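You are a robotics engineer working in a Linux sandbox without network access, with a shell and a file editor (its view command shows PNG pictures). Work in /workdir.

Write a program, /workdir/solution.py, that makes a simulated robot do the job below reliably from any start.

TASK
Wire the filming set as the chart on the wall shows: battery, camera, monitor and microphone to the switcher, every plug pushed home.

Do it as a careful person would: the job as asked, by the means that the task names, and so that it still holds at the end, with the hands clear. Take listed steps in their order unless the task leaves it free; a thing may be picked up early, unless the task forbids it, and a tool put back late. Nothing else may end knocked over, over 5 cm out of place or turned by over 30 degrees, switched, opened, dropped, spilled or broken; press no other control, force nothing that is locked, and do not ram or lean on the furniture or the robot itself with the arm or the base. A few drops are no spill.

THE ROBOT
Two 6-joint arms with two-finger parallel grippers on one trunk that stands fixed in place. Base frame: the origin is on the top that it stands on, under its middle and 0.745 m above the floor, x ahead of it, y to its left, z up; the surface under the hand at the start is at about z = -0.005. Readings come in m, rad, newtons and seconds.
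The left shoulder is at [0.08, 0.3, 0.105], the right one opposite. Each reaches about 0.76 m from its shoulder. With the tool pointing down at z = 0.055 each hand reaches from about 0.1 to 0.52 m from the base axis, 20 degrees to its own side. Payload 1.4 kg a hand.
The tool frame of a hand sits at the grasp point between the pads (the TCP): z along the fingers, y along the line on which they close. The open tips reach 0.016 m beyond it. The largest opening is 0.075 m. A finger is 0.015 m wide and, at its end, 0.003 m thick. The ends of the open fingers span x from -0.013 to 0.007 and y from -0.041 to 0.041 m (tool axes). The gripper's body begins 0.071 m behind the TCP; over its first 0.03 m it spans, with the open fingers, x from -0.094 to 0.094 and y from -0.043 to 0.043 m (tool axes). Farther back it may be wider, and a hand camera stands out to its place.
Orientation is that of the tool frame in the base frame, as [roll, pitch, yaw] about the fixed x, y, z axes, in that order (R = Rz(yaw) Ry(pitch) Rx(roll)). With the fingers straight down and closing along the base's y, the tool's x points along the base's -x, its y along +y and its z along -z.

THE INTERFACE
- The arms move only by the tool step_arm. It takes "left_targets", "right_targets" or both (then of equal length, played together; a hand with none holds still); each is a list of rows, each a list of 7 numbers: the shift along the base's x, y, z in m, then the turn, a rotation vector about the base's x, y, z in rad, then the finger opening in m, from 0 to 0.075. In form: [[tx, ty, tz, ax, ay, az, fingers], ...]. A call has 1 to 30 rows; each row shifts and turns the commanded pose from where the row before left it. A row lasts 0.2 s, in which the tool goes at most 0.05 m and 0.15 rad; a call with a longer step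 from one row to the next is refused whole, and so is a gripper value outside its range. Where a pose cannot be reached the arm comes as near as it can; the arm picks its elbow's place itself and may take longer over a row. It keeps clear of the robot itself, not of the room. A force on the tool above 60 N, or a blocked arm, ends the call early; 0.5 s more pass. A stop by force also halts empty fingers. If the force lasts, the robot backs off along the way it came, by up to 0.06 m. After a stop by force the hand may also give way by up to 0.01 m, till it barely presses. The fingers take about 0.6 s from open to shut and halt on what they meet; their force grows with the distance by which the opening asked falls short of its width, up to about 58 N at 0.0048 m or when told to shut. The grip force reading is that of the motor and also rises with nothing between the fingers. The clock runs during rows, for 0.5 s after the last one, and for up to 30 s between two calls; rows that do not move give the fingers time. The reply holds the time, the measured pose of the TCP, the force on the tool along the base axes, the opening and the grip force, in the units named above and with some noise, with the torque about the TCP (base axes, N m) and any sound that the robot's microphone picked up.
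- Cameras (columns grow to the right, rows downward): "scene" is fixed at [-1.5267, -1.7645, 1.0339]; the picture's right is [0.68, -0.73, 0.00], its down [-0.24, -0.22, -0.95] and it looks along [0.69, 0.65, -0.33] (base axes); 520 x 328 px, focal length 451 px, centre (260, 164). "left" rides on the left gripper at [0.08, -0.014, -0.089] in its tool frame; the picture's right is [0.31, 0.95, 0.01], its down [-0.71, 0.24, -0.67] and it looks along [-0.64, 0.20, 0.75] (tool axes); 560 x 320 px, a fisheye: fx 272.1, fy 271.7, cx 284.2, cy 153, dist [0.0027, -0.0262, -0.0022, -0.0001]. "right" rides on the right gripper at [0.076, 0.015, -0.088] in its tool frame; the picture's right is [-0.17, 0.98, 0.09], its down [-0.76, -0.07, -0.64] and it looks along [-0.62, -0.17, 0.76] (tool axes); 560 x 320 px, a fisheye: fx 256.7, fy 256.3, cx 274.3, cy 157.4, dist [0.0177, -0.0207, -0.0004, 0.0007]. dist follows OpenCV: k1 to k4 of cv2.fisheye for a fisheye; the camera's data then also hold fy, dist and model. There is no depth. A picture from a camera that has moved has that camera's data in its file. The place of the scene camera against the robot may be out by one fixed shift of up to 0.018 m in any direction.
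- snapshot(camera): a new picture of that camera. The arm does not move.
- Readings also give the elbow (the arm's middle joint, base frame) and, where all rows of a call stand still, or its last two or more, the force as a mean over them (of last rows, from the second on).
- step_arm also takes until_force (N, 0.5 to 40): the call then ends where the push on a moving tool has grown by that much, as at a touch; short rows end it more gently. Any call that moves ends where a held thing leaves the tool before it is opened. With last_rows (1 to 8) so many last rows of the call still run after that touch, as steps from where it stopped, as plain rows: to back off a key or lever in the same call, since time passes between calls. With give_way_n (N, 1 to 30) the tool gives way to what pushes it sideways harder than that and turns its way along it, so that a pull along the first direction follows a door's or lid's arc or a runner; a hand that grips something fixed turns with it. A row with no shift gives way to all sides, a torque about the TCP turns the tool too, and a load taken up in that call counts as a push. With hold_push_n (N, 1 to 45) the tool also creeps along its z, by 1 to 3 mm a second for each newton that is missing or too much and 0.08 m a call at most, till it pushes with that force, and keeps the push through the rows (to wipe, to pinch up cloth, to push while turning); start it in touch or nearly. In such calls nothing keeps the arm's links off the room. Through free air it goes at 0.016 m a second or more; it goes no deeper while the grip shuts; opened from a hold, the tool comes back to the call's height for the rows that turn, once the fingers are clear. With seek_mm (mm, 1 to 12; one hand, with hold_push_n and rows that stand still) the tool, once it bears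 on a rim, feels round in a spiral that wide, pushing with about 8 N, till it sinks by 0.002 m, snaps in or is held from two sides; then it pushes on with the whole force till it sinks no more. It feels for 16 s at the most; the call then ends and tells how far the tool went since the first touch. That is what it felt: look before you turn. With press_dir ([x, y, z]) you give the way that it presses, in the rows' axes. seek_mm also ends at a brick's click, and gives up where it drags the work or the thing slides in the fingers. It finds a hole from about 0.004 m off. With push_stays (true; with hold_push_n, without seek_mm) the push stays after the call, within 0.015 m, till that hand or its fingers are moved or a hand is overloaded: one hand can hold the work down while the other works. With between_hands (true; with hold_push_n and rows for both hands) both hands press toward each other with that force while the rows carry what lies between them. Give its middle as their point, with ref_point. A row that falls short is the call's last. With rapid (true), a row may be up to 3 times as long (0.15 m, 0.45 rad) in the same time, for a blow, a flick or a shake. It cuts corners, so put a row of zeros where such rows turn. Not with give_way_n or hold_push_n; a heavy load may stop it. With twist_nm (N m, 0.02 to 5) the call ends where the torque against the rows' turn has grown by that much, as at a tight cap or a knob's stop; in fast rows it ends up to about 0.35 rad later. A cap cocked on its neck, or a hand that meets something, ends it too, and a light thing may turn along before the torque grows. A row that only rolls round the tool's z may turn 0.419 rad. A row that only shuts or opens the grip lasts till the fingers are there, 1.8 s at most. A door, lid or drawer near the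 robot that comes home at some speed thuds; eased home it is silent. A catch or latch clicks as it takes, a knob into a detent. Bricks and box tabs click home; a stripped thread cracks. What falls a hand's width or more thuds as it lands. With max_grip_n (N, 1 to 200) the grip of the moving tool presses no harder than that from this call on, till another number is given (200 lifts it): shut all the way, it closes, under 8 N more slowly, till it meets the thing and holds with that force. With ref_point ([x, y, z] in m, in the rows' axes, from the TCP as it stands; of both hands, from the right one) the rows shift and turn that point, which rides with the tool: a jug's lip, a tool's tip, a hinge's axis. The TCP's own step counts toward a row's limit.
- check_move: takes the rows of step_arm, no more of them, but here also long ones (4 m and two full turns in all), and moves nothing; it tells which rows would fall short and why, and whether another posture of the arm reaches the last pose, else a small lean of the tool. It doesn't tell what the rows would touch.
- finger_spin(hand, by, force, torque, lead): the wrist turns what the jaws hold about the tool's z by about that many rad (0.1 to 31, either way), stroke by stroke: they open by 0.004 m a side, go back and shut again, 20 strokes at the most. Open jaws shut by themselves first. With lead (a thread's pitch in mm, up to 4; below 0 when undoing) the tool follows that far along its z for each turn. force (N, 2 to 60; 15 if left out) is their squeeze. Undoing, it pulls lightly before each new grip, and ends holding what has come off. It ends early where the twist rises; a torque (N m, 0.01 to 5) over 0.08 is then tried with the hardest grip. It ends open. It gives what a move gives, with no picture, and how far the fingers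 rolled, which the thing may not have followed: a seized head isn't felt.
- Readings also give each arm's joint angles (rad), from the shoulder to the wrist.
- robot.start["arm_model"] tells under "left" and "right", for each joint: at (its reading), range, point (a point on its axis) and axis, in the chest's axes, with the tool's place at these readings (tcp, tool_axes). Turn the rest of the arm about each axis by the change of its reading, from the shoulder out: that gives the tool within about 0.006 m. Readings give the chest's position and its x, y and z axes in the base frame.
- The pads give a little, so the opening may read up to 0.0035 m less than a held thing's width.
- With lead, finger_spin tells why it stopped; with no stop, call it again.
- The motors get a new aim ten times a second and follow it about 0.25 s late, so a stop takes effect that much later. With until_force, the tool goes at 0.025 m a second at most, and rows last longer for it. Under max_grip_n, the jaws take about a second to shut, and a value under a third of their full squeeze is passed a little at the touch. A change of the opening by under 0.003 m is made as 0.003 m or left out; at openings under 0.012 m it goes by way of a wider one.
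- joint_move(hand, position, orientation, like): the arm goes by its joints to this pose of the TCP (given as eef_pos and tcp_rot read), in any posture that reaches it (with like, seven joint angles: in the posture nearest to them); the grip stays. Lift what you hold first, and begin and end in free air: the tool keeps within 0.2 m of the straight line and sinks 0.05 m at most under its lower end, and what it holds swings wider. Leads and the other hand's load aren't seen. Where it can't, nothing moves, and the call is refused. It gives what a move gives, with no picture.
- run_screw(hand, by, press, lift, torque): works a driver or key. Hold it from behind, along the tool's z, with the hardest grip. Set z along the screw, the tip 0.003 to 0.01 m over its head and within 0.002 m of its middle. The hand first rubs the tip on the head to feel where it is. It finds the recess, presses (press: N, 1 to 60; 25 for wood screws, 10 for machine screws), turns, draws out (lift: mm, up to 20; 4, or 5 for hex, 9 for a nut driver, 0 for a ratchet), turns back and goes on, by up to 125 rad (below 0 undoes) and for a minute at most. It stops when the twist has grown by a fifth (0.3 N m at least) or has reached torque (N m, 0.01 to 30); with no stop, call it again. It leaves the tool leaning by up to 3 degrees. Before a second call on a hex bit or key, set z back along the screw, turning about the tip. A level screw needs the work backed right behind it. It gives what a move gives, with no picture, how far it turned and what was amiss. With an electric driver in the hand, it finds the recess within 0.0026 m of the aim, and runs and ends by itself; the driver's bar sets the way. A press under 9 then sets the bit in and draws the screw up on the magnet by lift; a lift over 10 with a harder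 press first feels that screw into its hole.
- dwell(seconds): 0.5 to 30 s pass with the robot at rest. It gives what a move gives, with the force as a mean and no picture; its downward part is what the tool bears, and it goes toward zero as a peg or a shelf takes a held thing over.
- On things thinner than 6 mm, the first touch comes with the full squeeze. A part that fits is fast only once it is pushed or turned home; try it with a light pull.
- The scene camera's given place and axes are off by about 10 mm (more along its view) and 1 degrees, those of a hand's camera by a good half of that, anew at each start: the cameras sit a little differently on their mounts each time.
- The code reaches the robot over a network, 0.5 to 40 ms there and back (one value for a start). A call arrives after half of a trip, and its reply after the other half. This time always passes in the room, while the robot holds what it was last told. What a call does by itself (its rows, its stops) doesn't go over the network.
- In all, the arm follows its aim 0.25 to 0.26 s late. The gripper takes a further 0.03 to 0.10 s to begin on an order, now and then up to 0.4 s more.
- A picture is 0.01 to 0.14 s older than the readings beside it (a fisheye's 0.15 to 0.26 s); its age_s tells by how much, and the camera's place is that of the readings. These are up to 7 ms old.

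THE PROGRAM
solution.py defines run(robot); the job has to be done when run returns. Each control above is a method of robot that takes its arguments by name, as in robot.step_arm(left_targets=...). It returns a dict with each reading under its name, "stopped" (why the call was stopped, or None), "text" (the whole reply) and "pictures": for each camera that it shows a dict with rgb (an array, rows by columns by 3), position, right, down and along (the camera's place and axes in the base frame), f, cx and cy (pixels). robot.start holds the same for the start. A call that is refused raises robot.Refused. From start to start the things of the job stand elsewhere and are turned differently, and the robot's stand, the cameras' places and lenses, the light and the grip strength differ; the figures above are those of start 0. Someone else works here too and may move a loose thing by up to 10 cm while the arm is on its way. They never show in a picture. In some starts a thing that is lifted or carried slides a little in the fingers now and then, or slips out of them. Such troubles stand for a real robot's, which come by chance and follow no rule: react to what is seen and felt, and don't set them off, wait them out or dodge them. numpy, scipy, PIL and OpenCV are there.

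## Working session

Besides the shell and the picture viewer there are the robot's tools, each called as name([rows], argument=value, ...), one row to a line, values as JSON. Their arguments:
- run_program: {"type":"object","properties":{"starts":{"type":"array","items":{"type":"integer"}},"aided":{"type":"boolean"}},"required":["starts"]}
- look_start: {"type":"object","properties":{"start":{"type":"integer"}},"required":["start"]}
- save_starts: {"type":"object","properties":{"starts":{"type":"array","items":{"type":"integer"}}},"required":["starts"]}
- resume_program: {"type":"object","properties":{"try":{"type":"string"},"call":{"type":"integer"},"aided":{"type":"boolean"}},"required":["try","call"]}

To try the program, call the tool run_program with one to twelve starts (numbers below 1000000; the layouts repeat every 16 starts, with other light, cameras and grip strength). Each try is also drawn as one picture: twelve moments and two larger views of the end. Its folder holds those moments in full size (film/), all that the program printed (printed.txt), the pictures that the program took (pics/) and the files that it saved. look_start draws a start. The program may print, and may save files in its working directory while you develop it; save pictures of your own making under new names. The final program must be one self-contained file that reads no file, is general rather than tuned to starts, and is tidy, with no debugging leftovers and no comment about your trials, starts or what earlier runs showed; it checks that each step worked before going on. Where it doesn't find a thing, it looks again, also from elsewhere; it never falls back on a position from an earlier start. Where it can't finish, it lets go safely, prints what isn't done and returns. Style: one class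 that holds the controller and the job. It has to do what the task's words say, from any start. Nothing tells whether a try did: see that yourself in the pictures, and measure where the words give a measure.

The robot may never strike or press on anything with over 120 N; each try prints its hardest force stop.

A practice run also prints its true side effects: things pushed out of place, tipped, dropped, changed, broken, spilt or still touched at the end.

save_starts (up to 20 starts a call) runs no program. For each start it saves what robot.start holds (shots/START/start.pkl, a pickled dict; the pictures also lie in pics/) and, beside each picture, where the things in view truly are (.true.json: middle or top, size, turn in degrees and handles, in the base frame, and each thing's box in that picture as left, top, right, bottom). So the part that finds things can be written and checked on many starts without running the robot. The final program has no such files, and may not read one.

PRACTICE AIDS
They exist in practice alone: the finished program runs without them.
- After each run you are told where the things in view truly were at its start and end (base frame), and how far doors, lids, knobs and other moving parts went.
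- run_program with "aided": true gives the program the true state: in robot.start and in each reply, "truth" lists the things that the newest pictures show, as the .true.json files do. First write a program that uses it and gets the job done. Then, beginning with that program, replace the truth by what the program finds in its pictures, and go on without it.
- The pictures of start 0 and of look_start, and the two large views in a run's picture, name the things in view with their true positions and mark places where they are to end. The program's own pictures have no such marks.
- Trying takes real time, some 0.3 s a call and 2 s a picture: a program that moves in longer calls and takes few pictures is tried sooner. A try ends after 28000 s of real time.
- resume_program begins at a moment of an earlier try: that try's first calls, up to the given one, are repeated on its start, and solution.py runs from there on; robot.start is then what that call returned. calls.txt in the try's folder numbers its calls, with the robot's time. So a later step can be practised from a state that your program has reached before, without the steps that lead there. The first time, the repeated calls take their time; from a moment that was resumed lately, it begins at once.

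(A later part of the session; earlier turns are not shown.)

```bash
cd /workdir && wc -l solution.py && cat src/a_head.py src/b_motion.py
```

```text
1943 solution.py
"""Wire the filming set: battery, camera, monitor and microphone to the switcher."""
from collections import Counter
from functools import partial
from itertools import product
from types import SimpleNamespace as Record

import cv2
import numpy as np
from scipy.ndimage import grey_closing, grey_erosion
from scipy.spatial.transform import Rotation

UP = np.array([0.0, 0.0, 1.0])
SIDE = {'left': 1, 'right': -1}
OTHER = {'left': 'right', 'right': 'left'}

# The arms. A hand's position is that of its toe: the rear corner of the fingertips.
AXES = np.array([[0, 0, 1], [0, 1, 0], [0, 1, 0], [0, 1, 0], [-1, 0, 0], [0, 0, 1]], float)
TOE = np.array([0.0065, 0.0, 0.014])
LINKS = np.array([[0.02, 0, 0], [0, 0, 0.264], [-0.06, 0, 0.245], [0, 0, 0.0741], [0, 0, 0],
                  TOE + [0.0442, 0, 0.1662]])
LOWEST = np.array([-2.583, -1.536, 0.035, -1.536, -1.536, -2.059])
HIGHEST = np.array([2.583, 2.059, 3.054, 1.536, 1.536, 2.059])
STIFFNESS = np.array([170.0, 260.0, 260.0, 14.0, 14.0, 6.0])
# An arm's errors: six joint zeros, the camera's turn and shift on its mount, three sags, the foot's shift.
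NO_ERROR = np.zeros(18)
USUAL_ERROR = np.r_[np.zeros(12), 0.037, -0.04, 0.14, 0.002, 0, 0.003]
ERROR_SPREAD = np.r_[0.012, 0.012, 0.014, 0.04, 0.03, 0.035, [0.007] * 3, [0.005] * 3, 0.015, 0.04, 0.07, 0.003, 0.003, 0.004]
# The readings are about right in the middle of an arm's reach, so its foot makes up for the joint zeros.
FOOT_PER_ZERO = np.array([[0, -0.015, 0.24, 0.254, 0, 0], [-0.29, 0, 0, 0, -0.18, -0.05], [0, 0.27, 0.21, -0.05, 0, 0]])
WIDE = 0.075
PAD = np.array([-0.009, 0.0, -0.008])  # the middle of the pads, from the toe
# A fingertip's corners, from the toe: the toe, its outside, up the back, the front corner, up the front.
FINGERTIP = np.array([[0, 0, 0], [0, 2, 0], [0, 5.5, -22], [-13, 0, 0], [-22, 0, -12]]) / 1000
# Balls that cover a finger and the rest of the hand: x, y, z in the tool frame, radius (mm).
FINGER_BALLS = np.array([[5, 1.5, 13.5, 2.5], [-5, 1.5, 13.5, 2.5], [3, 3, -2, 4], [-17, 3, -2, 4],
                         [1, 6, -20, 6], [-29, 6, -20, 6], [-41, 8, -34, 8], [-4, 12, -50, 12],
                         [-30, 12, -46, 12], [-53, 11, -48, 11], [-68, 11, -59, 11]]) / 1000
HAND_BALLS = np.array([[-5, 35, -76, 16], [-5, -35, -76, 16], [-66, 35, -76, 16], [-66, -35, -76, 16],
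                       [-36, 35, -76, 16], [-36, -35, -76, 16], [-76, 0, -98, 20], [-44, 0, -110, 34],
                       [25, 0, -105, 16], [55, 0, -102, 16]]) / 1000
# The wider balls round the left hand's camera and rail that the robot won't let near its own arm.
GUARD_BALLS = np.array([[82, -21, -121, 21], [0, 53, -57, 10], [0, -53, -57, 10]]) / 1000

# The gear, in mm at nominal size, with the side on which to look for it first.
# Blocks: from and to behind the face, half width, height.
SOCKET_HEIGHT, DEPTH = 0.041, 0.122
GEAR = {
    'switcher': Record(side=0, width=254, name_size=11.7, blocks=[(0, 122, 127, 79)],
                       sockets=[(-103.5, 'power', '12 V', 11.7), (-62.1, 'video', 'IN 1', 11.7),
                                (-20.7, 'video', 'IN 2', 11.7), (20.7, 'video', 'OUT', 11.7),
                                (62.1, 'sound', 'MIC', 11.7), (103.5, 'sound', 'PHONES', 7.9)]),
    'battery': Record(side=1, width=80, name_size=11.7, blocks=[(0, 122, 40, 118), (20, 102, 8, 148)],
                      sockets=[(0, 'power', '12 V', 11.7)]),
    'camera': Record(side=1, width=94, name_size=11.7, blocks=[(0, 122, 47, 68), (0, 20, 20, 129), (20, 110, 42, 146)],
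                     sockets=[(0, 'video', 'VIDEO', 10.7)]),
    'monitor': Record(side=-1, width=100, name_size=11.7, blocks=[(0, 122, 50, 68), (35, 95, 78, 194)],
                      sockets=[(0, 'video', 'VIDEO', 10.7)]),
    'microphone': Record(side=-1, width=80, name_size=9.5, blocks=[(0, 122, 40, 68), (20, 110, 20, 210)],
                         sockets=[(0, 'sound', 'SOUND', 9.1)]),
}
# Where a piece can be lifted, in m: behind the face, height, width; and the hand's possible turns against it.
HANDLES = {'camera': (0.03, 0.118, 0.058, [0, 180]), 'battery': (0.062, 0.136, 0.011, [0, 180]),
           'microphone': (0.052, 0.168, 0.035, range(-90, 91, 15))}
LETTER_WIDTH = dict.fromkeys('ABCDHNRU', 0.722) | dict.fromkeys('EPSVXY', 0.667) | {
    'G': 0.778, 'I': 0.278, 'L': 0.611, 'M': 0.833, 'O': 0.778, 'T': 0.611, 'W': 0.944, '1': 0.556, '2': 0.556, ' ': 0.278}
DOTS = 8  # per mm, in the drawings of the faces

# The chart, in mm to the right of and below its first socket label: its bounds, and its texts with their x, y and size.
CHART = (-304, -96, 88, 192)
CHART_HEADINGS = [('LIVE AT SIX', -192, -73.5, 35.5), ('WIRING', 1, -74, 37), ('SWITCHER', 16.5, -32.5, 21.5)]
CHART_LABELS = [('12 V', 0, 0, 31), ('IN 1', -3, 34.5, 29), ('IN 2', -2, 69, 30), ('OUT', 1.5, 103.5, 30),
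                ('MIC', -2, 138, 30), ('PHONES', 23.5, 172.5, 25)]
CHART_NAMES = {'battery': 25, 'camera': 25, 'monitor': 25, 'microphone': 20}
# The batten that backs the gear: its middle, ahead and to the left of the chart's first label, and half its length.
BATTEN, BATTEN_HALF = np.array([-0.168, 0.068, 0.0]), 0.407

# The leads, in mm at nominal size: half sizes of a plug's body, the opening of fingers that hold it square,
# the length of its metal tip, and the mix of red, green and blue that brings out its colour.
LEADS = {
    'white': Record(kind='power', half=(13.5, 6.65, 6.65), grip=12, tip=8.5, tint=(0.33, 0.33, 0.33)),
    'red': Record(kind='video', half=(13.5, 9.85, 6.2), grip=19.1, tip=9, tint=(1.6, -2.1, 0.5)),
    'blue': Record(kind='video', half=(13.5, 9.85, 6.2), grip=19.1, tip=9, tint=(-0.9, -0.9, 1.8)),
    'yellow': Record(kind='sound', half=(13.5, 6.65, 6.65), grip=12, tip=28.5, tint=(-0.3, 2.0, -1.7)),
}
FLAT_SPREAD = np.array([0.008, 0.008, np.pi, 0, 0, 0])  # x, y, yaw, rise, roll and gap to the table of a loose plug
ASKEW_SPREAD = np.array([0.004, 0.004, 0.8, 0.3, 1.6, 0.025])  # the same where its cord holds it up
GRIP_POINT = np.array([-0.0085, 0.0, -0.005])  # the toe on a held plug, from the middle of its body
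TILTS = np.radians([37, 43, 32, 48])
FIRM_TILTS = np.radians([56, 52, 48, 43, 37, 32])  # the flatter the hand lies, the harder its wrist can push
ROLLS = np.radians([40, -40])  # of the hand about a round plug
STANDOFF = 0.038  # how far short of home a plug is first brought
SEAT_SPREAD = np.array([0.003, 0.0005, 0.0015, 0.015, 0.07, 0.01])  # shifts, yaw, rise and roll of a held plug
SLIP_SPREAD = np.array([0.007, 0.0005, 0.005, 0.015, 0.22, 0.01])  # the same after it has slipped
DEEP_SEAT = np.array([-0.014, 0, 0.008, 0, 0, 0])  # where a plug sits that was gripped while its cord held it up
LEAD_LENGTH, CORD_REACH = 0.46, 0.375
LANE = 0.23  # how far ahead the leads lie best: clear of both the robot and the gear
STEADY_PUSH, HARDEST_PUSH = 20, 40  # N; the arm bears more than the first only briefly
MOST_GIVE = 0.41  # rad; a joint that is held back by more counts as blocked
WIGGLE = 0.035 * np.array([[0, 0, 0], [0, 1, 0], [0, -1, 0], [0, 0, 1], [0, 0, -1], [0, 0, 0], [0, 0, 0]])
PROBES = [(0, 0), (0, 1.5), (0, -1.5), (1.5, 0), (-1.5, 0)]  # mm to the left and up

# Poses of the left hand for looking: x, y, z, yaw, tilt. The right hand takes their mirror images.
SURVEY = [(0.2, 0.3, 0.17, 5, 38), (0.19, 0.26, 0.16, -15, 8), (0.2, 0.1, 0.17, -35, 12),
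          (0.22, 0.12, 0.13, 15, 38), (0.23, 0.03, 0.13, -30, 40)]
LOOKOUTS = [(0.22, 0.1, 0.12, -15, 0), (0.22, 0.16, 0.12, -60, 0), (0.22, 0.2, 0.12, 20, -5),
            (0.22, 0.34, 0.12, -60, 8), (0.24, 0.34, 0.12, 65, 0)]
# Looks at the ends of the row, from before the switcher's face: how far to the hand's side, and yaw.
SIDE_LOOKS = [(0.27, 55), (0.42, -20), (0.52, -45), (0.15, 60), (0.36, 25), (0.2, 0), (0.05, -20)]
CHART_LOOKS = [(0.3, 0.2, 0.2, 0, 55), (0.3, 0.1, 0.22, -20, 65), (0.32, 0.0, 0.2, 10, 55)]
PARKED = (0.16, 0.38, 0.22, 35, 35)
# Close views for the calibration: which piece, counted from the hand's side; yaw, tilt, roll, height.
CLOSE_UPS = [(2, 0, 35, 25, 0.05), (2, 40, 25, -10, 0.06), (2, -50, 45, -20, 0.03), (1, 0, 30, -25, 0.05),
             (1, 30, 45, 10, 0.04), (0, 0, 35, 0, 0.05), (0, -30, 25, 20, 0.05)]


def turn(vector):
    """The rotation matrices of rotation vectors."""
    return Rotation.from_rotvec(np.reshape(vector, (-1, 3))).as_matrix().reshape(np.shape(vector) + (3,))


def turn_between(first, second):
    """The rotation vectors, in the base frame, that take one orientation to another."""
    return Rotation.from_matrix(second @ np.swapaxes(first, -1, -2)).as_rotvec()


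def ahead(yaw):
    return np.stack([np.cos(yaw), np.sin(yaw), 0.0 * yaw], -1)


def bearing(vectors):
    return np.arctan2(vectors[..., 1], vectors[..., 0])


def nearest(angle, other):
    """An angle, with so many full turns that it comes nearest to another."""
    return other + (angle - other + np.pi) % (2 * np.pi) - np.pi


def heading(yaw, rise=0.0, roll=0.0):
    """Axes (ahead, left, up) that head along yaw, rolled about that way and then raised."""
    return turn(np.multiply.outer(yaw, UP)) @ turn(np.multiply.outer(roll, [1, 0, 0])) @ turn(np.multiply.outer(rise, [0, -1, 0]))


def attitude(yaw, tilt, roll=0.0):
    """The orientation of a hand that heads along yaw with its fingers leaning forward by tilt."""
    return heading(yaw, tilt, roll) @ np.diag([-1.0, 1.0, -1.0])


def length(vectors):
    return np.linalg.norm(vectors, axis=-1)


def circle(count):
    angles = np.arange(count) * 2 * np.pi / count
    return np.stack([np.cos(angles), np.sin(angles)], -1)


def grid(*values):
    """All combinations of these values, one to a row."""
    return np.stack(np.meshgrid(*values, indexing='ij'), -1).reshape(-1, len(values))


def climb(score, start, spread, rounds=7, count=300):
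    """Random search for the best score, narrowing round the best trials. Returns the score and its place."""
    random = np.random.default_rng(0)
    trials = start + spread * random.uniform(-1, 1, (3 * count, len(spread)))
    for _ in range(rounds):
        scores = score(trials)
        best = trials[np.argsort(-scores)[:20]]
        steps = best[random.integers(20, size=count)] - best[random.integers(20, size=count)]
        trials = np.vstack([best, best[random.integers(8, size=count)] + steps * random.random((count, 1))])
    return scores.max(), best[0]


def fit(misses, start, prior, spread, tolerances):
    """Gauss-Newton fit near a prior. In each round, misses beyond that round's tolerance count less."""
    x = np.array(start, float)
    for tolerance in tolerances:
        miss = misses(x)
        slopes = np.array([misses(x + step) - miss for step in np.diag(spread) * 1e-3]) * 1e3
        weighted = slopes / (1 + (miss / tolerance) ** 2)
        x -= spread * np.linalg.solve(weighted @ slopes.T + np.eye(len(x)), weighted @ miss + (x - prior) / spread)
    return x


class Wirer:
    """Finds the gear and the leads with the hand cameras and plugs the leads in, one end at a time."""

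    def __init__(self, robot):
        self.robot = robot
        self.reading = robot.start
        self.snaps = self.pops = 0
        self.error = {hand: NO_ERROR for hand in SIDE}
        self.grip = {hand: min(0.075, robot.start[hand + '_opening']) for hand in SIDE}
        self.aim = {hand: self.motors(hand) for hand in SIDE}
        self.table, self.scale = -0.005, 1.0
        self.gear = {}
        self.batten = None
        self.seated = {}
        self.stuck = set()
        self.astray = set()
        self.tried = Counter()
        self.held = None
        self.roll = 1.1
        self.toes = []
        self.loops = np.zeros((0, 3))
        self.close_views = []
        self.mounts = {hand: self.mount(hand) for hand in SIDE}
        self.drawings = {name: self.draw_face(name) for name in GEAR}

    # ---------------------------------------------------------------- kinematics

    def foot(self, hand, error):
        error = self.error[hand] if error is None else error
        return [0.06, 0.3 * SIDE[hand], 0.105] + FOOT_PER_ZERO @ error[:6] + error[15:]

    def chain(self, hand, joints, error=None):
        """Toe position, tool orientation, and the joints' points and axes, for one posture or many."""
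        point = self.foot(hand, error) + np.zeros(joints.shape[:-1] + (1,))
        frame, points, axes = np.eye(3), [], []
        for i in range(6):
            frame = frame @ turn(joints[..., i, None] * AXES[i])
            points.append(point)
            axes.append(frame @ AXES[i])
            point = point + frame @ LINKS[i]
        return point, frame, np.stack(points, -2), np.stack(axes, -2)

    def posture(self, hand, toe, frame, error=None):
        """The joint angles for one pose or many; NaN where a pose is too far away."""
        wrist = toe - frame @ LINKS[5] - self.foot(hand, error)
        q1 = bearing(wrist)
        local = turn(-q1[..., None] * UP) @ frame
        pitch = np.arctan2(local[..., 0, 2], local[..., 2, 2]) % (2 * np.pi)
        out = length(wrist[..., :2]) - LINKS[0, 0] - LINKS[3, 2] * np.sin(pitch)
        high = wrist[..., 2] - LINKS[3, 2] * np.cos(pitch)
        upper, fore = length(LINKS[1]), length(LINKS[2])
        cosine = (out ** 2 + high ** 2 - upper ** 2 - fore ** 2) / (2 * upper * fore)
        bend = np.arccos(np.where(np.abs(cosine) <= 1, cosine, np.nan))
        q2 = np.arctan2(out, high) - np.arctan2(fore * np.sin(bend), upper + fore * np.cos(bend))
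        q3 = bend - np.arctan2(LINKS[2, 0], LINKS[2, 2])
        return np.stack([q1, q2, q3, pitch - q2 - q3, np.arcsin(np.clip(local[..., 1, 2], -1, 1)),
                         np.arctan2(local[..., 1, 0], local[..., 1, 1])], -1)

    def offsets(self, hand, joints, error=None):
        """By how much the joints truly differ from the motors' readings: zero errors and sag."""
        error = self.error[hand] if error is None else error
        _, frame, points, axes = self.chain(hand, joints)
        weight = points[..., 5:, :] + 0.05 * frame[..., None, :, 2]
        lever = np.sum(np.cross(weight - points, -UP) * axes, -1)
        return error[:6] + lever * np.r_[0, error[12], error[12], error[13], error[14], 0]

    def motors(self, hand):
        frame = Rotation.from_euler('xyz', self.reading[hand + '_tcp_rot']).as_matrix()
        return self.posture(hand, self.reading[hand + '_eef_pos'] + frame @ TOE, frame, NO_ERROR)

    def joints(self, hand):
        motors = self.motors(hand)
        return motors + self.offsets(hand, motors)

    def pose(self, hand):
        return self.chain(hand, self.joints(hand))[:2]

    def leeway(self, hand, joints):
        """How far (rad) postures stay from the joints' ends and from a stretched elbow."""
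        motors = joints - self.error[hand][:6]
        room = np.minimum(np.minimum(motors - LOWEST, HIGHEST - motors).min(-1), motors[..., 2] - 0.45)
        return np.nan_to_num(room, nan=-1.0)

    # ---------------------------------------------------------------- keeping clear

    def balls(self, hand, joints, opening):
        """Centres and radii of balls that cover the hand and the forearm."""
        toe, frame, points, axes = self.chain(hand, joints)
        finger = FINGER_BALLS + [0, opening / 2, 0, 0]
        own = np.vstack([finger, finger * [1, -1, 1, 1], HAND_BALLS, [0.088, -0.017 * SIDE[hand], -0.099, 0.016]])
        elbow, wrist, knuckle = points[..., 2, :], points[..., 3, :], points[..., 4, :]
        arm = [knuckle, knuckle + 0.05 * axes[..., 4, :]] + [wrist + t * (elbow - wrist) for t in np.linspace(0, 1, 5)]
        centres = toe[..., None, :] + (own[:, :3] - TOE) @ np.swapaxes(frame, -1, -2)
        return np.concatenate([centres, np.stack(arm, -2)], -2), np.r_[own[:, 3], [0.04] * 2, [0.05] * 5]

    def lowest(self, hand, joints, opening):
        centres, radii = self.balls(hand, joints, opening)
        return (centres[..., 2] - radii).min(-1)

    def blocks(self, names):
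        """Upright boxes round pieces of gear: middle, half sizes and yaw."""
        boxes = []
        for name in names:
            place = self.gear[name]
            for front, back, half, top in np.array(GEAR[name].blocks) * self.scale / 1000:
                middle = np.r_[place[:2], self.table + top / 2] + ahead(place[3]) * (front + back) / 2
                boxes.append([*middle, (back - front) / 2, half, top / 2, place[3]])
        return boxes

    def obstacles(self, but=None):
        boxes = [[0, 0, 0.04, 0.045, 0.045, 0.06, 0], [-0.01, 0, 0.3, 0.025, 0.025, 0.3, 0]]
        for side in SIDE.values():
            boxes += [[0.06, 0.3 * side, 0, 0.038, 0.1, 0.02, 0], [0.068, 0.3 * side, 0.07, 0.044, 0.042, 0.08, 0]]
        for name, label in self.seated:
            yaw = self.gear[name][3]
            boxes += [[*(self.socket(name, label) - 0.02 * ahead(yaw)), 0.02, 0.01, 0.007, yaw]] * (name != but)
        return np.array(boxes + self.blocks(name for name in self.gear if name != but))

    @staticmethod
    def distances(points, boxes):
        """The distances from points to boxes; the last axis runs over the boxes."""
        d = points[..., None, :] - boxes[:, :3]
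        cos, sin = np.cos(boxes[:, 6]), np.sin(boxes[:, 6])
        out = np.abs(np.stack([d[..., 0] * cos + d[..., 1] * sin, d[..., 1] * cos - d[..., 0] * sin, d[..., 2]], -1))
        out -= boxes[:, 3:6]
        return length(np.maximum(out, 0)) + np.minimum(out.max(-1), 0)

    def own_gap(self, hand, joints):
        """How far the hand is from where the robot would hold it off its own upper arm, shoulder and foot."""
        toe, frame, points, _ = self.chain(hand, joints - self.error[hand][:6], NO_ERROR)
        guards = toe[..., None, :] + (GUARD_BALLS[:, :3] * [1, SIDE[hand], 1] - TOE) @ np.swapaxes(frame, -1, -2)
        arm = np.linspace(points[..., 1, :], points[..., 2, :], 12, axis=-2)
        base = np.array([[0.06, 0.3 * SIDE[hand], 0, *half, 0] for half in ([0, 0, 0.063], [0.038, 0.1, 0.02])])
        gaps = np.minimum(length(guards[..., None, :] - arm[..., None, :, :]).min(-1) - 0.045,
                          (self.distances(guards, base) - [0.062, 0.033]).min(-1))
        return (gaps - GUARD_BALLS[:, 3]).min(-1)

    def clearance(self, hand, joints, opening, but=None, other_arm=True):
        """The gap between the arm in these postures and the gear, the seated plugs and the robot."""
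        centres, radii = self.balls(hand, joints, opening)
        gap = np.minimum((self.distances(centres, self.obstacles(but)).min(-1) - radii).min(-1), self.own_gap(hand, joints))
        if other_arm:
            others, sizes = self.balls(OTHER[hand], self.joints(OTHER[hand]), self.grip[OTHER[hand]])
            gap = np.minimum(gap, (length(centres[..., None, :] - others) - sizes - radii[:, None]).min((-1, -2)) - 0.02)
        return gap

    # ---------------------------------------------------------------- moving

    def drive(self, hand, path, still=0, **options):
        """Send the motors through these angles, from where they were last told to be."""
        toes, frames, _, _ = self.chain(hand, np.vstack([self.aim[hand], *path]))
        tcps, steps = toes - frames @ TOE, []
        for i in range(len(path)):
            step = np.r_[tcps[i + 1] - tcps[i], turn_between(frames[i], frames[i + 1])]
            parts = int(max(length(step[:3]) / 0.049, length(step[3:]) / 0.148)) + 1
            steps += [step / parts] * parts
        rows = [[*map(float, step), float(self.grip[hand])] for step in steps + [[0] * 6] * still]
        for first in range(0, len(rows), 30):
            self.reading = self.robot.step_arm(**{hand + '_targets': rows[first:first + 30]}, **options)
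            self.listen(self.reading)
            if self.reading['stopped']:
                self.aim[hand] = self.motors(hand)
                return False
        if len(path):
            self.aim[hand] = path[-1]
        return True

    def listen(self, reply):
        """Count the sounds of plugs that snap home and that pop out."""
        self.snaps += str(reply.get('heard')).count('snap')
        self.pops += str(reply.get('heard')).count('pop')
        return reply

    def follow(self, hand, path, still=0, **options):
        """Move through free air along true joint angles."""
        self.aim[hand] = self.motors(hand)
        motors = path - self.offsets(hand, path - self.error[hand][:6])
        return self.drive(hand, np.clip(motors, LOWEST + 0.01, HIGHEST - 0.01), still, **options)

    def straight(self, hand, start, goal, step):
        """The postures on the toe's straight line between two postures, without the first."""
        (toe, end), (frame, last), _, _ = self.chain(hand, np.array([start, goal]))
        spin = turn_between(frame, last)
        count = int(max(length(end - toe) / step, length(spin) / 0.12)) + 1
        share = np.arange(1, count + 1)[:, None] / count
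        return self.posture(hand, toe + share * (end - toe), turn(share * spin) @ frame)

    def swing(self, hand, start, goal, step):
        """The postures between two postures as the joints turn evenly, without the first."""
        toes, frames, _, _ = self.chain(hand, np.linspace(start, goal, 11))
        count = int(10 * max(length(np.diff(toes, axis=0)).max() / step,
                             length(turn_between(frames[:-1], frames[1:])).max() / 0.12)) + 1
        return np.linspace(start, goal, count + 1)[1:]

    def route(self, hand, goal, step, tether=None):
        """A clear path to a posture, high above the leads. A tether (point, radius) keeps it within a cord's reach."""
        start, opening = self.joints(hand), max(self.grip[hand], self.reading[hand + '_opening'])
        ends = np.array([start, goal])
        toes, frames, _, _ = self.chain(hand, ends)
        stake, reach = tether or (toes[0], np.inf)
        reach = max(reach, length(toes - stake).max())
        end_gaps = self.clearance(hand, ends, opening)
        end_floors = np.minimum(toes[:, 2] - 0.02, self.lowest(hand, ends, opening) - 0.008)
        end_room = min(0.03, self.leeway(hand, ends).min() - 0.005)
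        if end_gaps[1] < -0.002 and self.clearance(hand, goal, self.grip[hand]) < -0.002:
            return None

        def clear(path):
            if self.leeway(hand, path).min() < end_room or np.abs(np.diff(path, axis=0)).max(initial=0) > 0.5:
                return False
            way = self.chain(hand, path)[0]
            if length(way - stake).max() > reach + 0.005:
                return False
            spans = length((way[:, None] - toes)[..., :2])
            floor = np.minimum(self.table + 0.06, (end_floors + 0.3 * np.maximum(spans - 0.04, 0)).min(1))
            wanted = np.minimum(0.02, (end_gaps - 0.003 + 0.1 * spans).min(1))
            return np.all(self.lowest(hand, path, opening) > floor) and np.all(self.clearance(hand, path, opening) > wanted)

        lift = np.clip(self.table + 0.1 - toes[:, 2:], 0, 0.5 * length(toes[1, :2] - toes[0, :2]))
        tops = toes + lift * (0.5 * UP - 0.6 * frames[..., 2]) - stake
        raised = self.posture(hand, stake + tops * np.minimum(1, reach / length(tops))[:, None], frames)
        raised = np.where(self.leeway(hand, raised)[:, None] > end_room, raised, ends)
        random = np.random.default_rng(0)
        for attempt in range(400):
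            spread, leg = 0.1 + attempt / 600, self.swing if attempt else self.straight
            stops = [start, raised[0], raised[1], goal]
            if attempt > 1:
                stops[1:3] = [start + (goal - start) * share + random.normal([0, -spread, 0, 0, 0, 0], spread)
                              for share in ([0.5], [0.1, 0.9])[attempt % 2]]
            if clear(path := np.vstack([leg(hand, a, b, step) for a, b in zip(stops, stops[1:])])):
                return path
        return None

    def travel(self, hand, toe, frame, step=0.04, tether=None, still=1):
        """Go to a pose round whatever is in the way. Tells whether the hand got there."""
        goal = self.posture(hand, np.asarray(toe, float), frame)
        path = self.route(hand, goal, step, tether) if self.leeway(hand, goal) > 0 else None
        return path is not None and self.follow(hand, path, still) and length(self.pose(hand)[0] - toe) < 0.025

    def shift(self, hand, toe, frame, step=0.02, still=0, **options):
        """Go straight to a pose nearby, as far as the arm reaches. Tells whether the hand got there."""
        goal = self.posture(hand, np.asarray(toe, float), frame)
        if np.isnan(goal).any():
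            return False
        path = self.straight(hand, self.joints(hand), goal, step)
        return not np.isnan(path).any() and self.follow(hand, path, still, **options)

    def settle(self, hand, toe, frame, tolerance=0.0005, tries=5):
        """Correct the hand's pose until the soft joints have truly brought it there. Tells whether it came close."""
        for _ in range(tries):
            if length(self.pose(hand)[0] - toe) < tolerance:
                break
            if not self.shift(hand, toe, frame, still=1):
                return False
        return length(self.pose(hand)[0] - toe) < 0.005

    def room(self, hand, toes, frames, opening, but=None):
        """The gap that the arm has round it in these poses; below zero where it can't take them."""
        joints = self.posture(hand, toes, frames)
        leeway = self.leeway(hand, joints)
        gap = self.clearance(hand, np.nan_to_num(joints), opening, but, other_arm=False)
        return np.minimum(gap, (leeway - 0.01) * 0.2)

    def fingers(self, hand, opening):
        self.grip[hand] = opening
        self.drive(hand, [], still=2)
        return self.reading[hand + '_opening']

    def plugged(self, name):
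        """The sockets of a piece of gear that have a plug in them."""
        return [socket for socket in self.seated if socket[0] == name]

    def socket(self, name, label):
        place = self.gear[name]
        across = next(socket[0] for socket in GEAR[name].sockets if socket[2] == label)
        return place[:3] + ahead(place[3] - np.pi / 2) * across * self.scale / 1000
```

run_program(starts=[57,61,73,77,64,66,67,69], aided=true)

```text
start 57: the program ran to its end; ended at 2243 s after 1162 calls; force stops 0; side effects: none; picture: runs/040_start57/film.png
truly, at the start (base frame, m): yellow lead middle [0.141, -0.156, -0.005]; yellow plug middle [0.15, 0.074, -0.001], turned -10.0 degrees; yellow plug middle [0.15, -0.387, -0.001], turned 178.0 degrees; red lead middle [0.24, 0.115, -0.005]; red plug middle [0.272, 0.33, -0.001], turned -8.0 degrees; red plug middle [0.199, -0.09, -0.001], turned 134.0 degrees; white lead middle [0.264, -0.008, -0.005]; white plug middle [0.298, 0.209, -0.001], turned -10.0 degrees; white plug middle [0.251, -0.23, -0.001], turned 178.0 degrees; blue lead middle [0.32, -0.016, -0.005]; blue plug middle [0.403, 0.188, -0.001], turned -29.0 degrees; blue plug middle [0.273, -0.233, -0.001], turned 171.0 degrees; battery middle [0.512, 0.287, 0.071], turned -65.0 degrees; monitor middle [0.392, -0.303, 0.095], turned -105.0 degrees; small fountain tier middle [0.448, 0.389, 0.008], turned -82.0 degrees; microphone middle [0.299, -0.421, 0.104], turned -157.0 degrees
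truly, at the end (base frame, m): yellow lead middle [0.198, -0.188, 0.006]; yellow plug middle [0.363, -0.133, 0.036], turned -105.0 degrees; yellow plug middle [0.103, -0.384, -0.001], turned 166.0 degrees; red lead middle [0.284, 0.072, 0.012]; red plug middle [0.4, 0.14, 0.036], turned -100.0 degrees; red plug middle [0.376, -0.045, 0.036], turned -107.0 degrees; white lead middle [0.323, 0.174, 0.012]; white plug middle [0.449, 0.248, 0.036], turned -103.0 degrees; white plug middle [0.399, 0.039, 0.036], turned -105.0 degrees; blue lead middle [0.236, -0.156, 0.011]; blue plug middle [0.365, -0.088, 0.035], turned -105.0 degrees; blue plug middle [0.312, -0.282, 0.035], turned -103.0 degrees; microphone middle [0.338, -0.451, 0.104], turned -104.0 degrees; monitor middle [0.392, -0.303, 0.095], turned -105.0 degrees; small fountain tier middle [0.448, 0.389, 0.008], turned -82.0 degrees; large fountain tier middle [0.459, 0.529, 0.011], turned -130.0 degrees
Not done: the microphone is not wired to the switcher.

start 61: the program ran to its end; ended at 898 s after 506 calls; force stops 0; side effects: none; picture: runs/040_start61/film.png
truly, at the start (base frame, m): yellow lead middle [0.203, -0.177, -0.005]; yellow plug middle [0.253, -0.404, -0.001], turned -165.0 degrees; red lead middle [0.217, -0.047, -0.004]; red plug middle [0.181, -0.267, -0.002], turned 169.0 degrees; white lead middle [0.307, -0.02, -0.005]; white plug middle [0.334, 0.199, -0.001], turned 10.0 degrees; white plug middle [0.247, -0.233, -0.001], turned 167.0 degrees; blue lead middle [0.345, 0.061, -0.004]; blue plug middle [0.351, 0.268, -0.002], turned -46.0 degrees; blue plug middle [0.321, -0.148, -0.002], turned 144.0 degrees; battery middle [0.522, 0.318, 0.07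], turned -130.0 degrees; monitor middle [0.431, -0.277, 0.095], turned -97.0 degrees; camera middle [0.502, 0.159, 0.069], turned -99.0 degrees; microphone middle [0.377, -0.451, 0.103], turned -158.0 degrees; small fountain tier middle [0.34, 0.455, 0.007], turned -157.0 degrees; switcher middle [0.468, -0.042, 0.034], turned -98.0 degrees
truly, at the end (base frame, m): yellow lead middle [0.272, -0.242, 0.025]; yellow plug middle [0.387, -0.097, 0.035], turned -99.0 degrees; yellow plug middle [0.339, -0.415, 0.036], turned -96.0 degrees; red lead middle [0.264, -0.138, 0.01]; red plug middle [0.383, -0.052, 0.035], turned -97.0 degrees; red plug middle [0.35, -0.266, 0.035], turned -98.0 degrees; white lead middle [0.314, 0.202, 0.011]; white plug middle [0.425, 0.292, 0.035], turned -99.0 degrees; white plug middle [0.402, 0.078, 0.035], turned -97.0 degrees; blue lead middle [0.314, 0.1, 0.011]; blue plug middle [0.42, 0.173, 0.035], turned -101.0 degrees; blue plug middle [0.389, -0.01, 0.035], turned -95.0 degrees; small fountain tier middle [0.34, 0.455, 0.007], turned -157.0 degrees; microphone middle [0.411, -0.422, 0.103], turned -96.0 degrees; monitor middle [0.431, -0.277, 0.095], turned -97.0 degrees; battery middle [0.506, 0.279, 0.07], turned -99.0 degrees

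start 73: the program ran to its end; ended at 1815 s after 965 calls; force stops 0; side effects: none; picture: runs/040_start73/film.png
truly, at the start (base frame, m): yellow lead middle [0.141, -0.154, -0.005]; yellow plug middle [0.155, 0.069, -0.001], turned -19.0 degrees; yellow plug middle [0.145, -0.381, -0.001], turned 169.0 degrees; red lead middle [0.238, 0.115, -0.005]; red plug middle [0.271, 0.326, -0.001], turned -14.0 degrees; red plug middle [0.193, -0.082, -0.001], turned 125.0 degrees; white lead middle [0.264, -0.007, -0.005]; white plug middle [0.3, 0.21, -0.001], turned -11.0 degrees; white plug middle [0.251, -0.229, -0.001], turned 178.0 degrees; blue lead middle [0.318, -0.016, -0.005]; blue plug middle [0.402, 0.188, -0.001], turned -28.0 degrees; blue plug middle [0.273, -0.234, -0.001], turned 172.0 degrees; battery middle [0.512, 0.287, 0.071], turned -65.0 degrees; monitor middle [0.392, -0.303, 0.095], turned -105.0 degrees; small fountain tier middle [0.448, 0.389, 0.008], turned -82.0 degrees; microphone middle [0.299, -0.421, 0.104], turned -157.0 degrees
truly, at the end (base frame, m): yellow lead middle [0.3, -0.183, 0.024]; yellow plug middle [0.364, -0.135, 0.036], turned -105.0 degrees; yellow plug middle [0.344, -0.211, 0.0], turned -164.0 degrees; red lead middle [0.301, 0.08, 0.012]; red plug middle [0.427, 0.144, 0.036], turned -105.0 degrees; red plug middle [0.376, -0.048, 0.036], turned -106.0 degrees; white lead middle [0.318, 0.175, 0.012]; white plug middle [0.437, 0.26, 0.036], turned -101.0 degrees; white plug middle [0.399, 0.037, 0.036], turned -105.0 degrees; blue lead middle [0.236, -0.158, 0.011]; blue plug middle [0.364, -0.09, 0.035], turned -105.0 degrees; blue plug middle [0.313, -0.281, 0.035], turned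 -105.0 degrees; microphone middle [0.342, -0.451, 0.104], turned -102.0 degrees; monitor middle [0.393, -0.303, 0.095], turned -105.0 degrees; small fountain tier middle [0.448, 0.389, 0.008], turned -82.0 degrees; large fountain tier middle [0.459, 0.529, 0.011], turned -130.0 degrees
Not done: the microphone is not wired to the switcher.

start 77: the program ran to its end; ended at 740 s after 418 calls; force stops 0; side effects: none; picture: runs/040_start77/film.png
truly, at the start (base frame, m): yellow lead middle [0.203, -0.177, -0.005]; yellow plug middle [0.136, 0.046, -0.001], turned 20.0 degrees; yellow plug middle [0.254, -0.404, -0.001], turned -164.0 degrees; red lead middle [0.217, -0.046, -0.004]; red plug middle [0.237, 0.175, -0.002], turned 0.0 degrees; red plug middle [0.182, -0.266, -0.002], turned 170.0 degrees; white lead middle [0.305, -0.019, -0.005]; white plug middle [0.347, 0.199, -0.001], turned -4.0 degrees; white plug middle [0.246, -0.232, -0.001], turned 166.0 degrees; blue lead middle [0.341, 0.066, -0.004]; blue plug middle [0.347, 0.282, -0.002], turned -34.0 degrees; blue plug middle [0.326, -0.153, -0.002], turned 159.0 degrees; battery middle [0.522, 0.318, 0.07], turned -130.0 degrees; monitor middle [0.431, -0.277, 0.095], turned -97.0 degrees; camera middle [0.502, 0.159, 0.069], turned -99.0 degrees; microphone middle [0.377, -0.451, 0.103], turned -158.0 degrees
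truly, at the end (base frame, m): yellow lead middle [0.203, -0.177, -0.005]; yellow plug middle [0.136, 0.046, -0.001], turned 19.0 degrees; yellow plug middle [0.254, -0.404, -0.001], turned -164.0 degrees; red lead middle [0.268, -0.133, 0.012]; red plug middle [0.39, -0.047, 0.035], turned -100.0 degrees; red plug middle [0.35, -0.266, 0.035], turned -98.0 degrees; white lead middle [0.328, 0.203, 0.015]; white plug middle [0.45, 0.292, 0.035], turned -99.0 degrees; white plug middle [0.413, 0.081, 0.036], turned -98.0 degrees; blue lead middle [0.304, 0.09, 0.013]; blue plug middle [0.429, 0.172, 0.035], turned -101.0 degrees; blue plug middle [0.397, -0.004, 0.035], turned -99.0 degrees; microphone middle [0.36, -0.444, 0.103], turned -92.0 degrees; small fountain tier middle [0.34, 0.455, 0.007], turned -157.0 degrees; monitor middle [0.431, -0.277, 0.095], turned -97.0 degrees; battery middle [0.531, 0.279, 0.07], turned -100.0 degrees
Not done: the microphone is not wired to the switcher.

start 64: the program ran to its end; ended at 1240 s after 677 calls; force stops 0; side effects: none; picture: runs/040_start64/film.png
truly, at the start (base frame, m): yellow lead middle [0.171, 0.062, -0.002]; yellow plug middle [0.241, 0.282, 0.002], turned -22.0 degrees; yellow plug middle [0.137, -0.167, 0.002], turned 177.0 degrees; red lead middle [0.306, 0.125, -0.002]; red plug middle [0.378, 0.334, 0.001], turned -31.0 degrees; red plug middle [0.228, -0.082, 0.001], turned 159.0 degrees; white lead middle [0.269, -0.071, -0.001]; white plug middle [0.306, 0.147, 0.002], turned -11.0 degrees; white plug middle [0.211, -0.284, 0.002], turned 159.0 degrees; blue lead middle [0.356, 0.004, -0.002]; blue plug middle [0.435, 0.209, 0.001], turned -16.0 degrees;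 blue plug middle [0.326, -0.212, 0.001], turned -177.0 degrees; battery middle [0.521, 0.34, 0.072], turned -63.0 degrees; monitor middle [0.437, -0.236, 0.095], turned -101.0 degrees; microphone middle [0.372, -0.368, 0.104], turned -115.0 degrees; camera middle [0.519, 0.186, 0.071], turned -96.0 degrees
truly, at the end (base frame, m): yellow lead middle [0.284, -0.179, 0.019]; yellow plug middle [0.413, -0.067, 0.038], turned -101.0 degrees; yellow plug middle [0.353, -0.347, 0.038], turned -110.0 degrees; red lead middle [0.336, 0.146, 0.014]; red plug middle [0.454, 0.203, 0.037], turned -103.0 degrees; red plug middle [0.419, 0.019, 0.037], turned -101.0 degrees; white lead middle [0.351, 0.227, 0.016]; white plug middle [0.474, 0.306, 0.037], turned -100.0 degrees; white plug middle [0.436, 0.103, 0.037], turned -101.0 degrees; blue lead middle [0.291, -0.097, 0.014]; blue plug middle [0.411, -0.023, 0.037], turned -101.0 degrees; blue plug middle [0.372, -0.223, 0.037], turned -102.0 degrees; microphone middle [0.42, -0.371, 0.104], turned -109.0 degrees; small fountain tier middle [0.453, 0.43, 0.01], turned -101.0 degrees; monitor middle [0.451, -0.239, 0.095], turned -101.0 degrees; large fountain tier middle [0.367, 0.617, 0.013], turned -118.0 degrees

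start 66: the program ran to its end; ended at 1221 s after 661 calls; force stops 0; side effects: none; picture: runs/040_start66/film.png
truly, at the start (base frame, m): yellow lead middle [0.177, -0.106, 0.001]; yellow plug middle [0.156, 0.123, 0.005], turned 15.0 degrees; red lead middle [0.194, 0.09, 0.001]; red plug middle [0.163, 0.3, 0.004], turned 17.0 degrees; red plug middle [0.237, -0.116, 0.004], turned -145.0 degrees; white lead middle [0.356, 0.069, 0.002]; white plug middle [0.243, 0.247, 0.005], turned 58.0 degrees; white plug middle [0.39, -0.144, 0.005], turned -177.0 degrees; blue lead middle [0.332, 0.07, 0.001]; blue plug middle [0.297, 0.282, 0.004], turned 24.0 degrees; blue plug middle [0.298, -0.141, 0.004], turned 172.0 degrees; battery middle [0.438, 0.36, 0.071], turned -106.0 degrees; monitor middle [0.475, -0.222, 0.094], turned -90.0 degrees; camera middle [0.454, 0.21, 0.07], turned -83.0 degrees; microphone middle [0.422, -0.374, 0.102], turned -97.0 degrees; small fountain tier middle [0.318, 0.437, 0.013], turned -57.0 degrees
truly, at the end (base frame, m): yellow lead middle [0.326, -0.215, 0.031]; yellow plug middle [0.414, -0.053, 0.039], turned 91.0 degrees; yellow plug middle [0.415, -0.374, 0.039], turned 90.0 degrees; red lead middle [0.294, 0.119, 0.017]; red plug middle [0.402, 0.216, 0.039], turned -89.0 degrees; red plug middle [0.404, 0.028, 0.039], turned -90.0 degrees; white lead middle [0.299, 0.217, 0.016]; white plug middle [0.403, 0.326, 0.039], turned -90.0 degrees; white plug middle [0.404, 0.11, 0.038], turned -90.0 degrees; blue lead middle [0.299, -0.103, 0.015]; blue plug middle [0.404, -0.012, 0.038], turned -90.0 degrees; blue plug middle [0.398, -0.223, 0.038], turned -88.0 degrees; small fountain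 tier middle [0.318, 0.437, 0.013], turned -57.0 degrees; battery middle [0.479, 0.326, 0.071], turned -90.0 degrees; large fountain tier middle [0.258, 0.67, 0.016], turned -128.0 degrees; microphone middle [0.482, -0.374, 0.102], turned -90.0 degrees

start 67: the program ran to its end; ended at 910 s after 512 calls; force stops 0; side effects: none; picture: runs/040_start67/film.png
truly, at the start (base frame, m): yellow lead middle [0.24, 0.066, -0.006]; yellow plug middle [0.199, 0.282, -0.002], turned 43.0 degrees; yellow plug middle [0.233, -0.165, -0.002], turned -178.0 degrees; red lead middle [0.258, 0.171, -0.006]; red plug middle [0.254, 0.392, -0.002], turned 1.0 degrees; red plug middle [0.262, -0.05, -0.002], turned -179.0 degrees; white lead middle [0.335, -0.065, -0.006]; white plug middle [0.31, 0.148, -0.002], turned 27.0 degrees; white plug middle [0.313, -0.283, -0.002], turned -177.0 degrees; blue lead middle [0.377, 0.032, -0.006]; blue plug middle [0.359, 0.251, -0.002], turned 3.0 degrees; blue plug middle [0.396, -0.188, -0.002], turned -173.0 degrees; camera middle [0.471, 0.242, 0.065], turned -87.0 degrees; monitor middle [0.498, -0.175, 0.089], turned -86.0 degrees; microphone middle [0.464, -0.351, 0.097], turned -82.0 degrees; battery middle [0.4, 0.395, 0.066], turned -103.0 degrees
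truly, at the end (base frame, m): yellow lead middle [0.34, -0.175, 0.018]; yellow plug middle [0.424, -0.017, 0.033], turned -86.0 degrees; yellow plug middle [0.445, -0.324, 0.033], turned -86.0 degrees; red lead middle [0.301, 0.163, 0.009]; red plug middle [0.393, 0.239, 0.032], turned -90.0 degrees; red plug middle [0.408, 0.065, 0.033], turned -85.0 degrees; white lead middle [0.291, 0.241, 0.014]; white plug middle [0.388, 0.345, 0.033], turned -85.0 degrees; white plug middle [0.403, 0.148, 0.033], turned -86.0 degrees; blue lead middle [0.313, -0.079, 0.009]; blue plug middle [0.411, 0.024, 0.032], turned -86.0 degrees; blue plug middle [0.425, -0.18, 0.032], turned -88.0 degrees; battery middle [0.466, 0.351, 0.066], turned -86.0 degrees; fountain crown middle [0.422, 0.511, 0.005], turned -96.0 degrees; camera middle [0.471, 0.242, 0.065], turned -87.0 degrees; microphone middle [0.513, -0.319, 0.097], turned -86.0 degrees

start 69: the program ran to its end; ended at 942 s after 527 calls; force stops 0; side effects: none; picture: runs/040_start69/film.png
truly, at the start (base frame, m): yellow lead middle [0.213, 0.097, -0.007]; yellow plug middle [0.199, 0.325, -0.003], turned -4.0 degrees; yellow plug middle [0.267, -0.127, -0.003], turned -164.0 degrees; red lead middle [0.27, 0.198, -0.007]; red plug middle [0.242, 0.409, -0.004], turned -23.0 degrees; red plug middle [0.279, -0.021, -0.004], turned -173.0 degrees; white lead middle [0.324, 0.05, -0.007]; white plug middle [0.306, 0.269, -0.003], turned 4.0 degrees; white plug middle [0.34, -0.171, -0.003], turned -178.0 degrees; blue lead middle [0.342, 0.131, -0.006]; blue plug middle [0.309, 0.343, -0.004], turned -15.0 degrees; blue plug middle [0.404, -0.08, -0.004], turned -172.0 degrees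; microphone middle [0.513, -0.226, 0.096], turned -111.0 degrees; switcher middle [0.497, 0.153, 0.03], turned -83.0 degrees; camera middle [0.449, 0.358, 0.064], turned -90.0 degrees; monitor middle [0.523, -0.07, 0.088], turned -83.0 degrees
truly, at the end (base frame, m): yellow lead middle [0.363, -0.079, 0.019]; yellow plug middle [0.441, 0.084, 0.032], turned -83.0 degrees; yellow plug middle [0.476, -0.224, 0.032], turned -84.0 degrees; red lead middle [0.333, -0.004, 0.01]; red plug middle [0.426, 0.125, 0.032], turned -85.0 degrees; red plug middle [0.449, -0.08, 0.031], turned -81.0 degrees; white lead middle [0.298, 0.345, 0.012]; white plug middle [0.387, 0.468, 0.032], turned -83.0 degrees; white plug middle [0.412, 0.249, 0.032], turned -83.0 degrees; blue lead middle [0.305, 0.255, 0.007]; blue plug middle [0.376, 0.359, 0.031], turned -90.0 degrees; blue plug middle [0.421, 0.165, 0.031], turned -81.0 degrees; small fountain tier middle [0.272, 0.585, 0.005], turned -128.0 degrees; camera middle [0.454, 0.359, 0.064], turned -90.0 degrees; battery middle [0.464, 0.477, 0.065], turned -83.0 degrees
```

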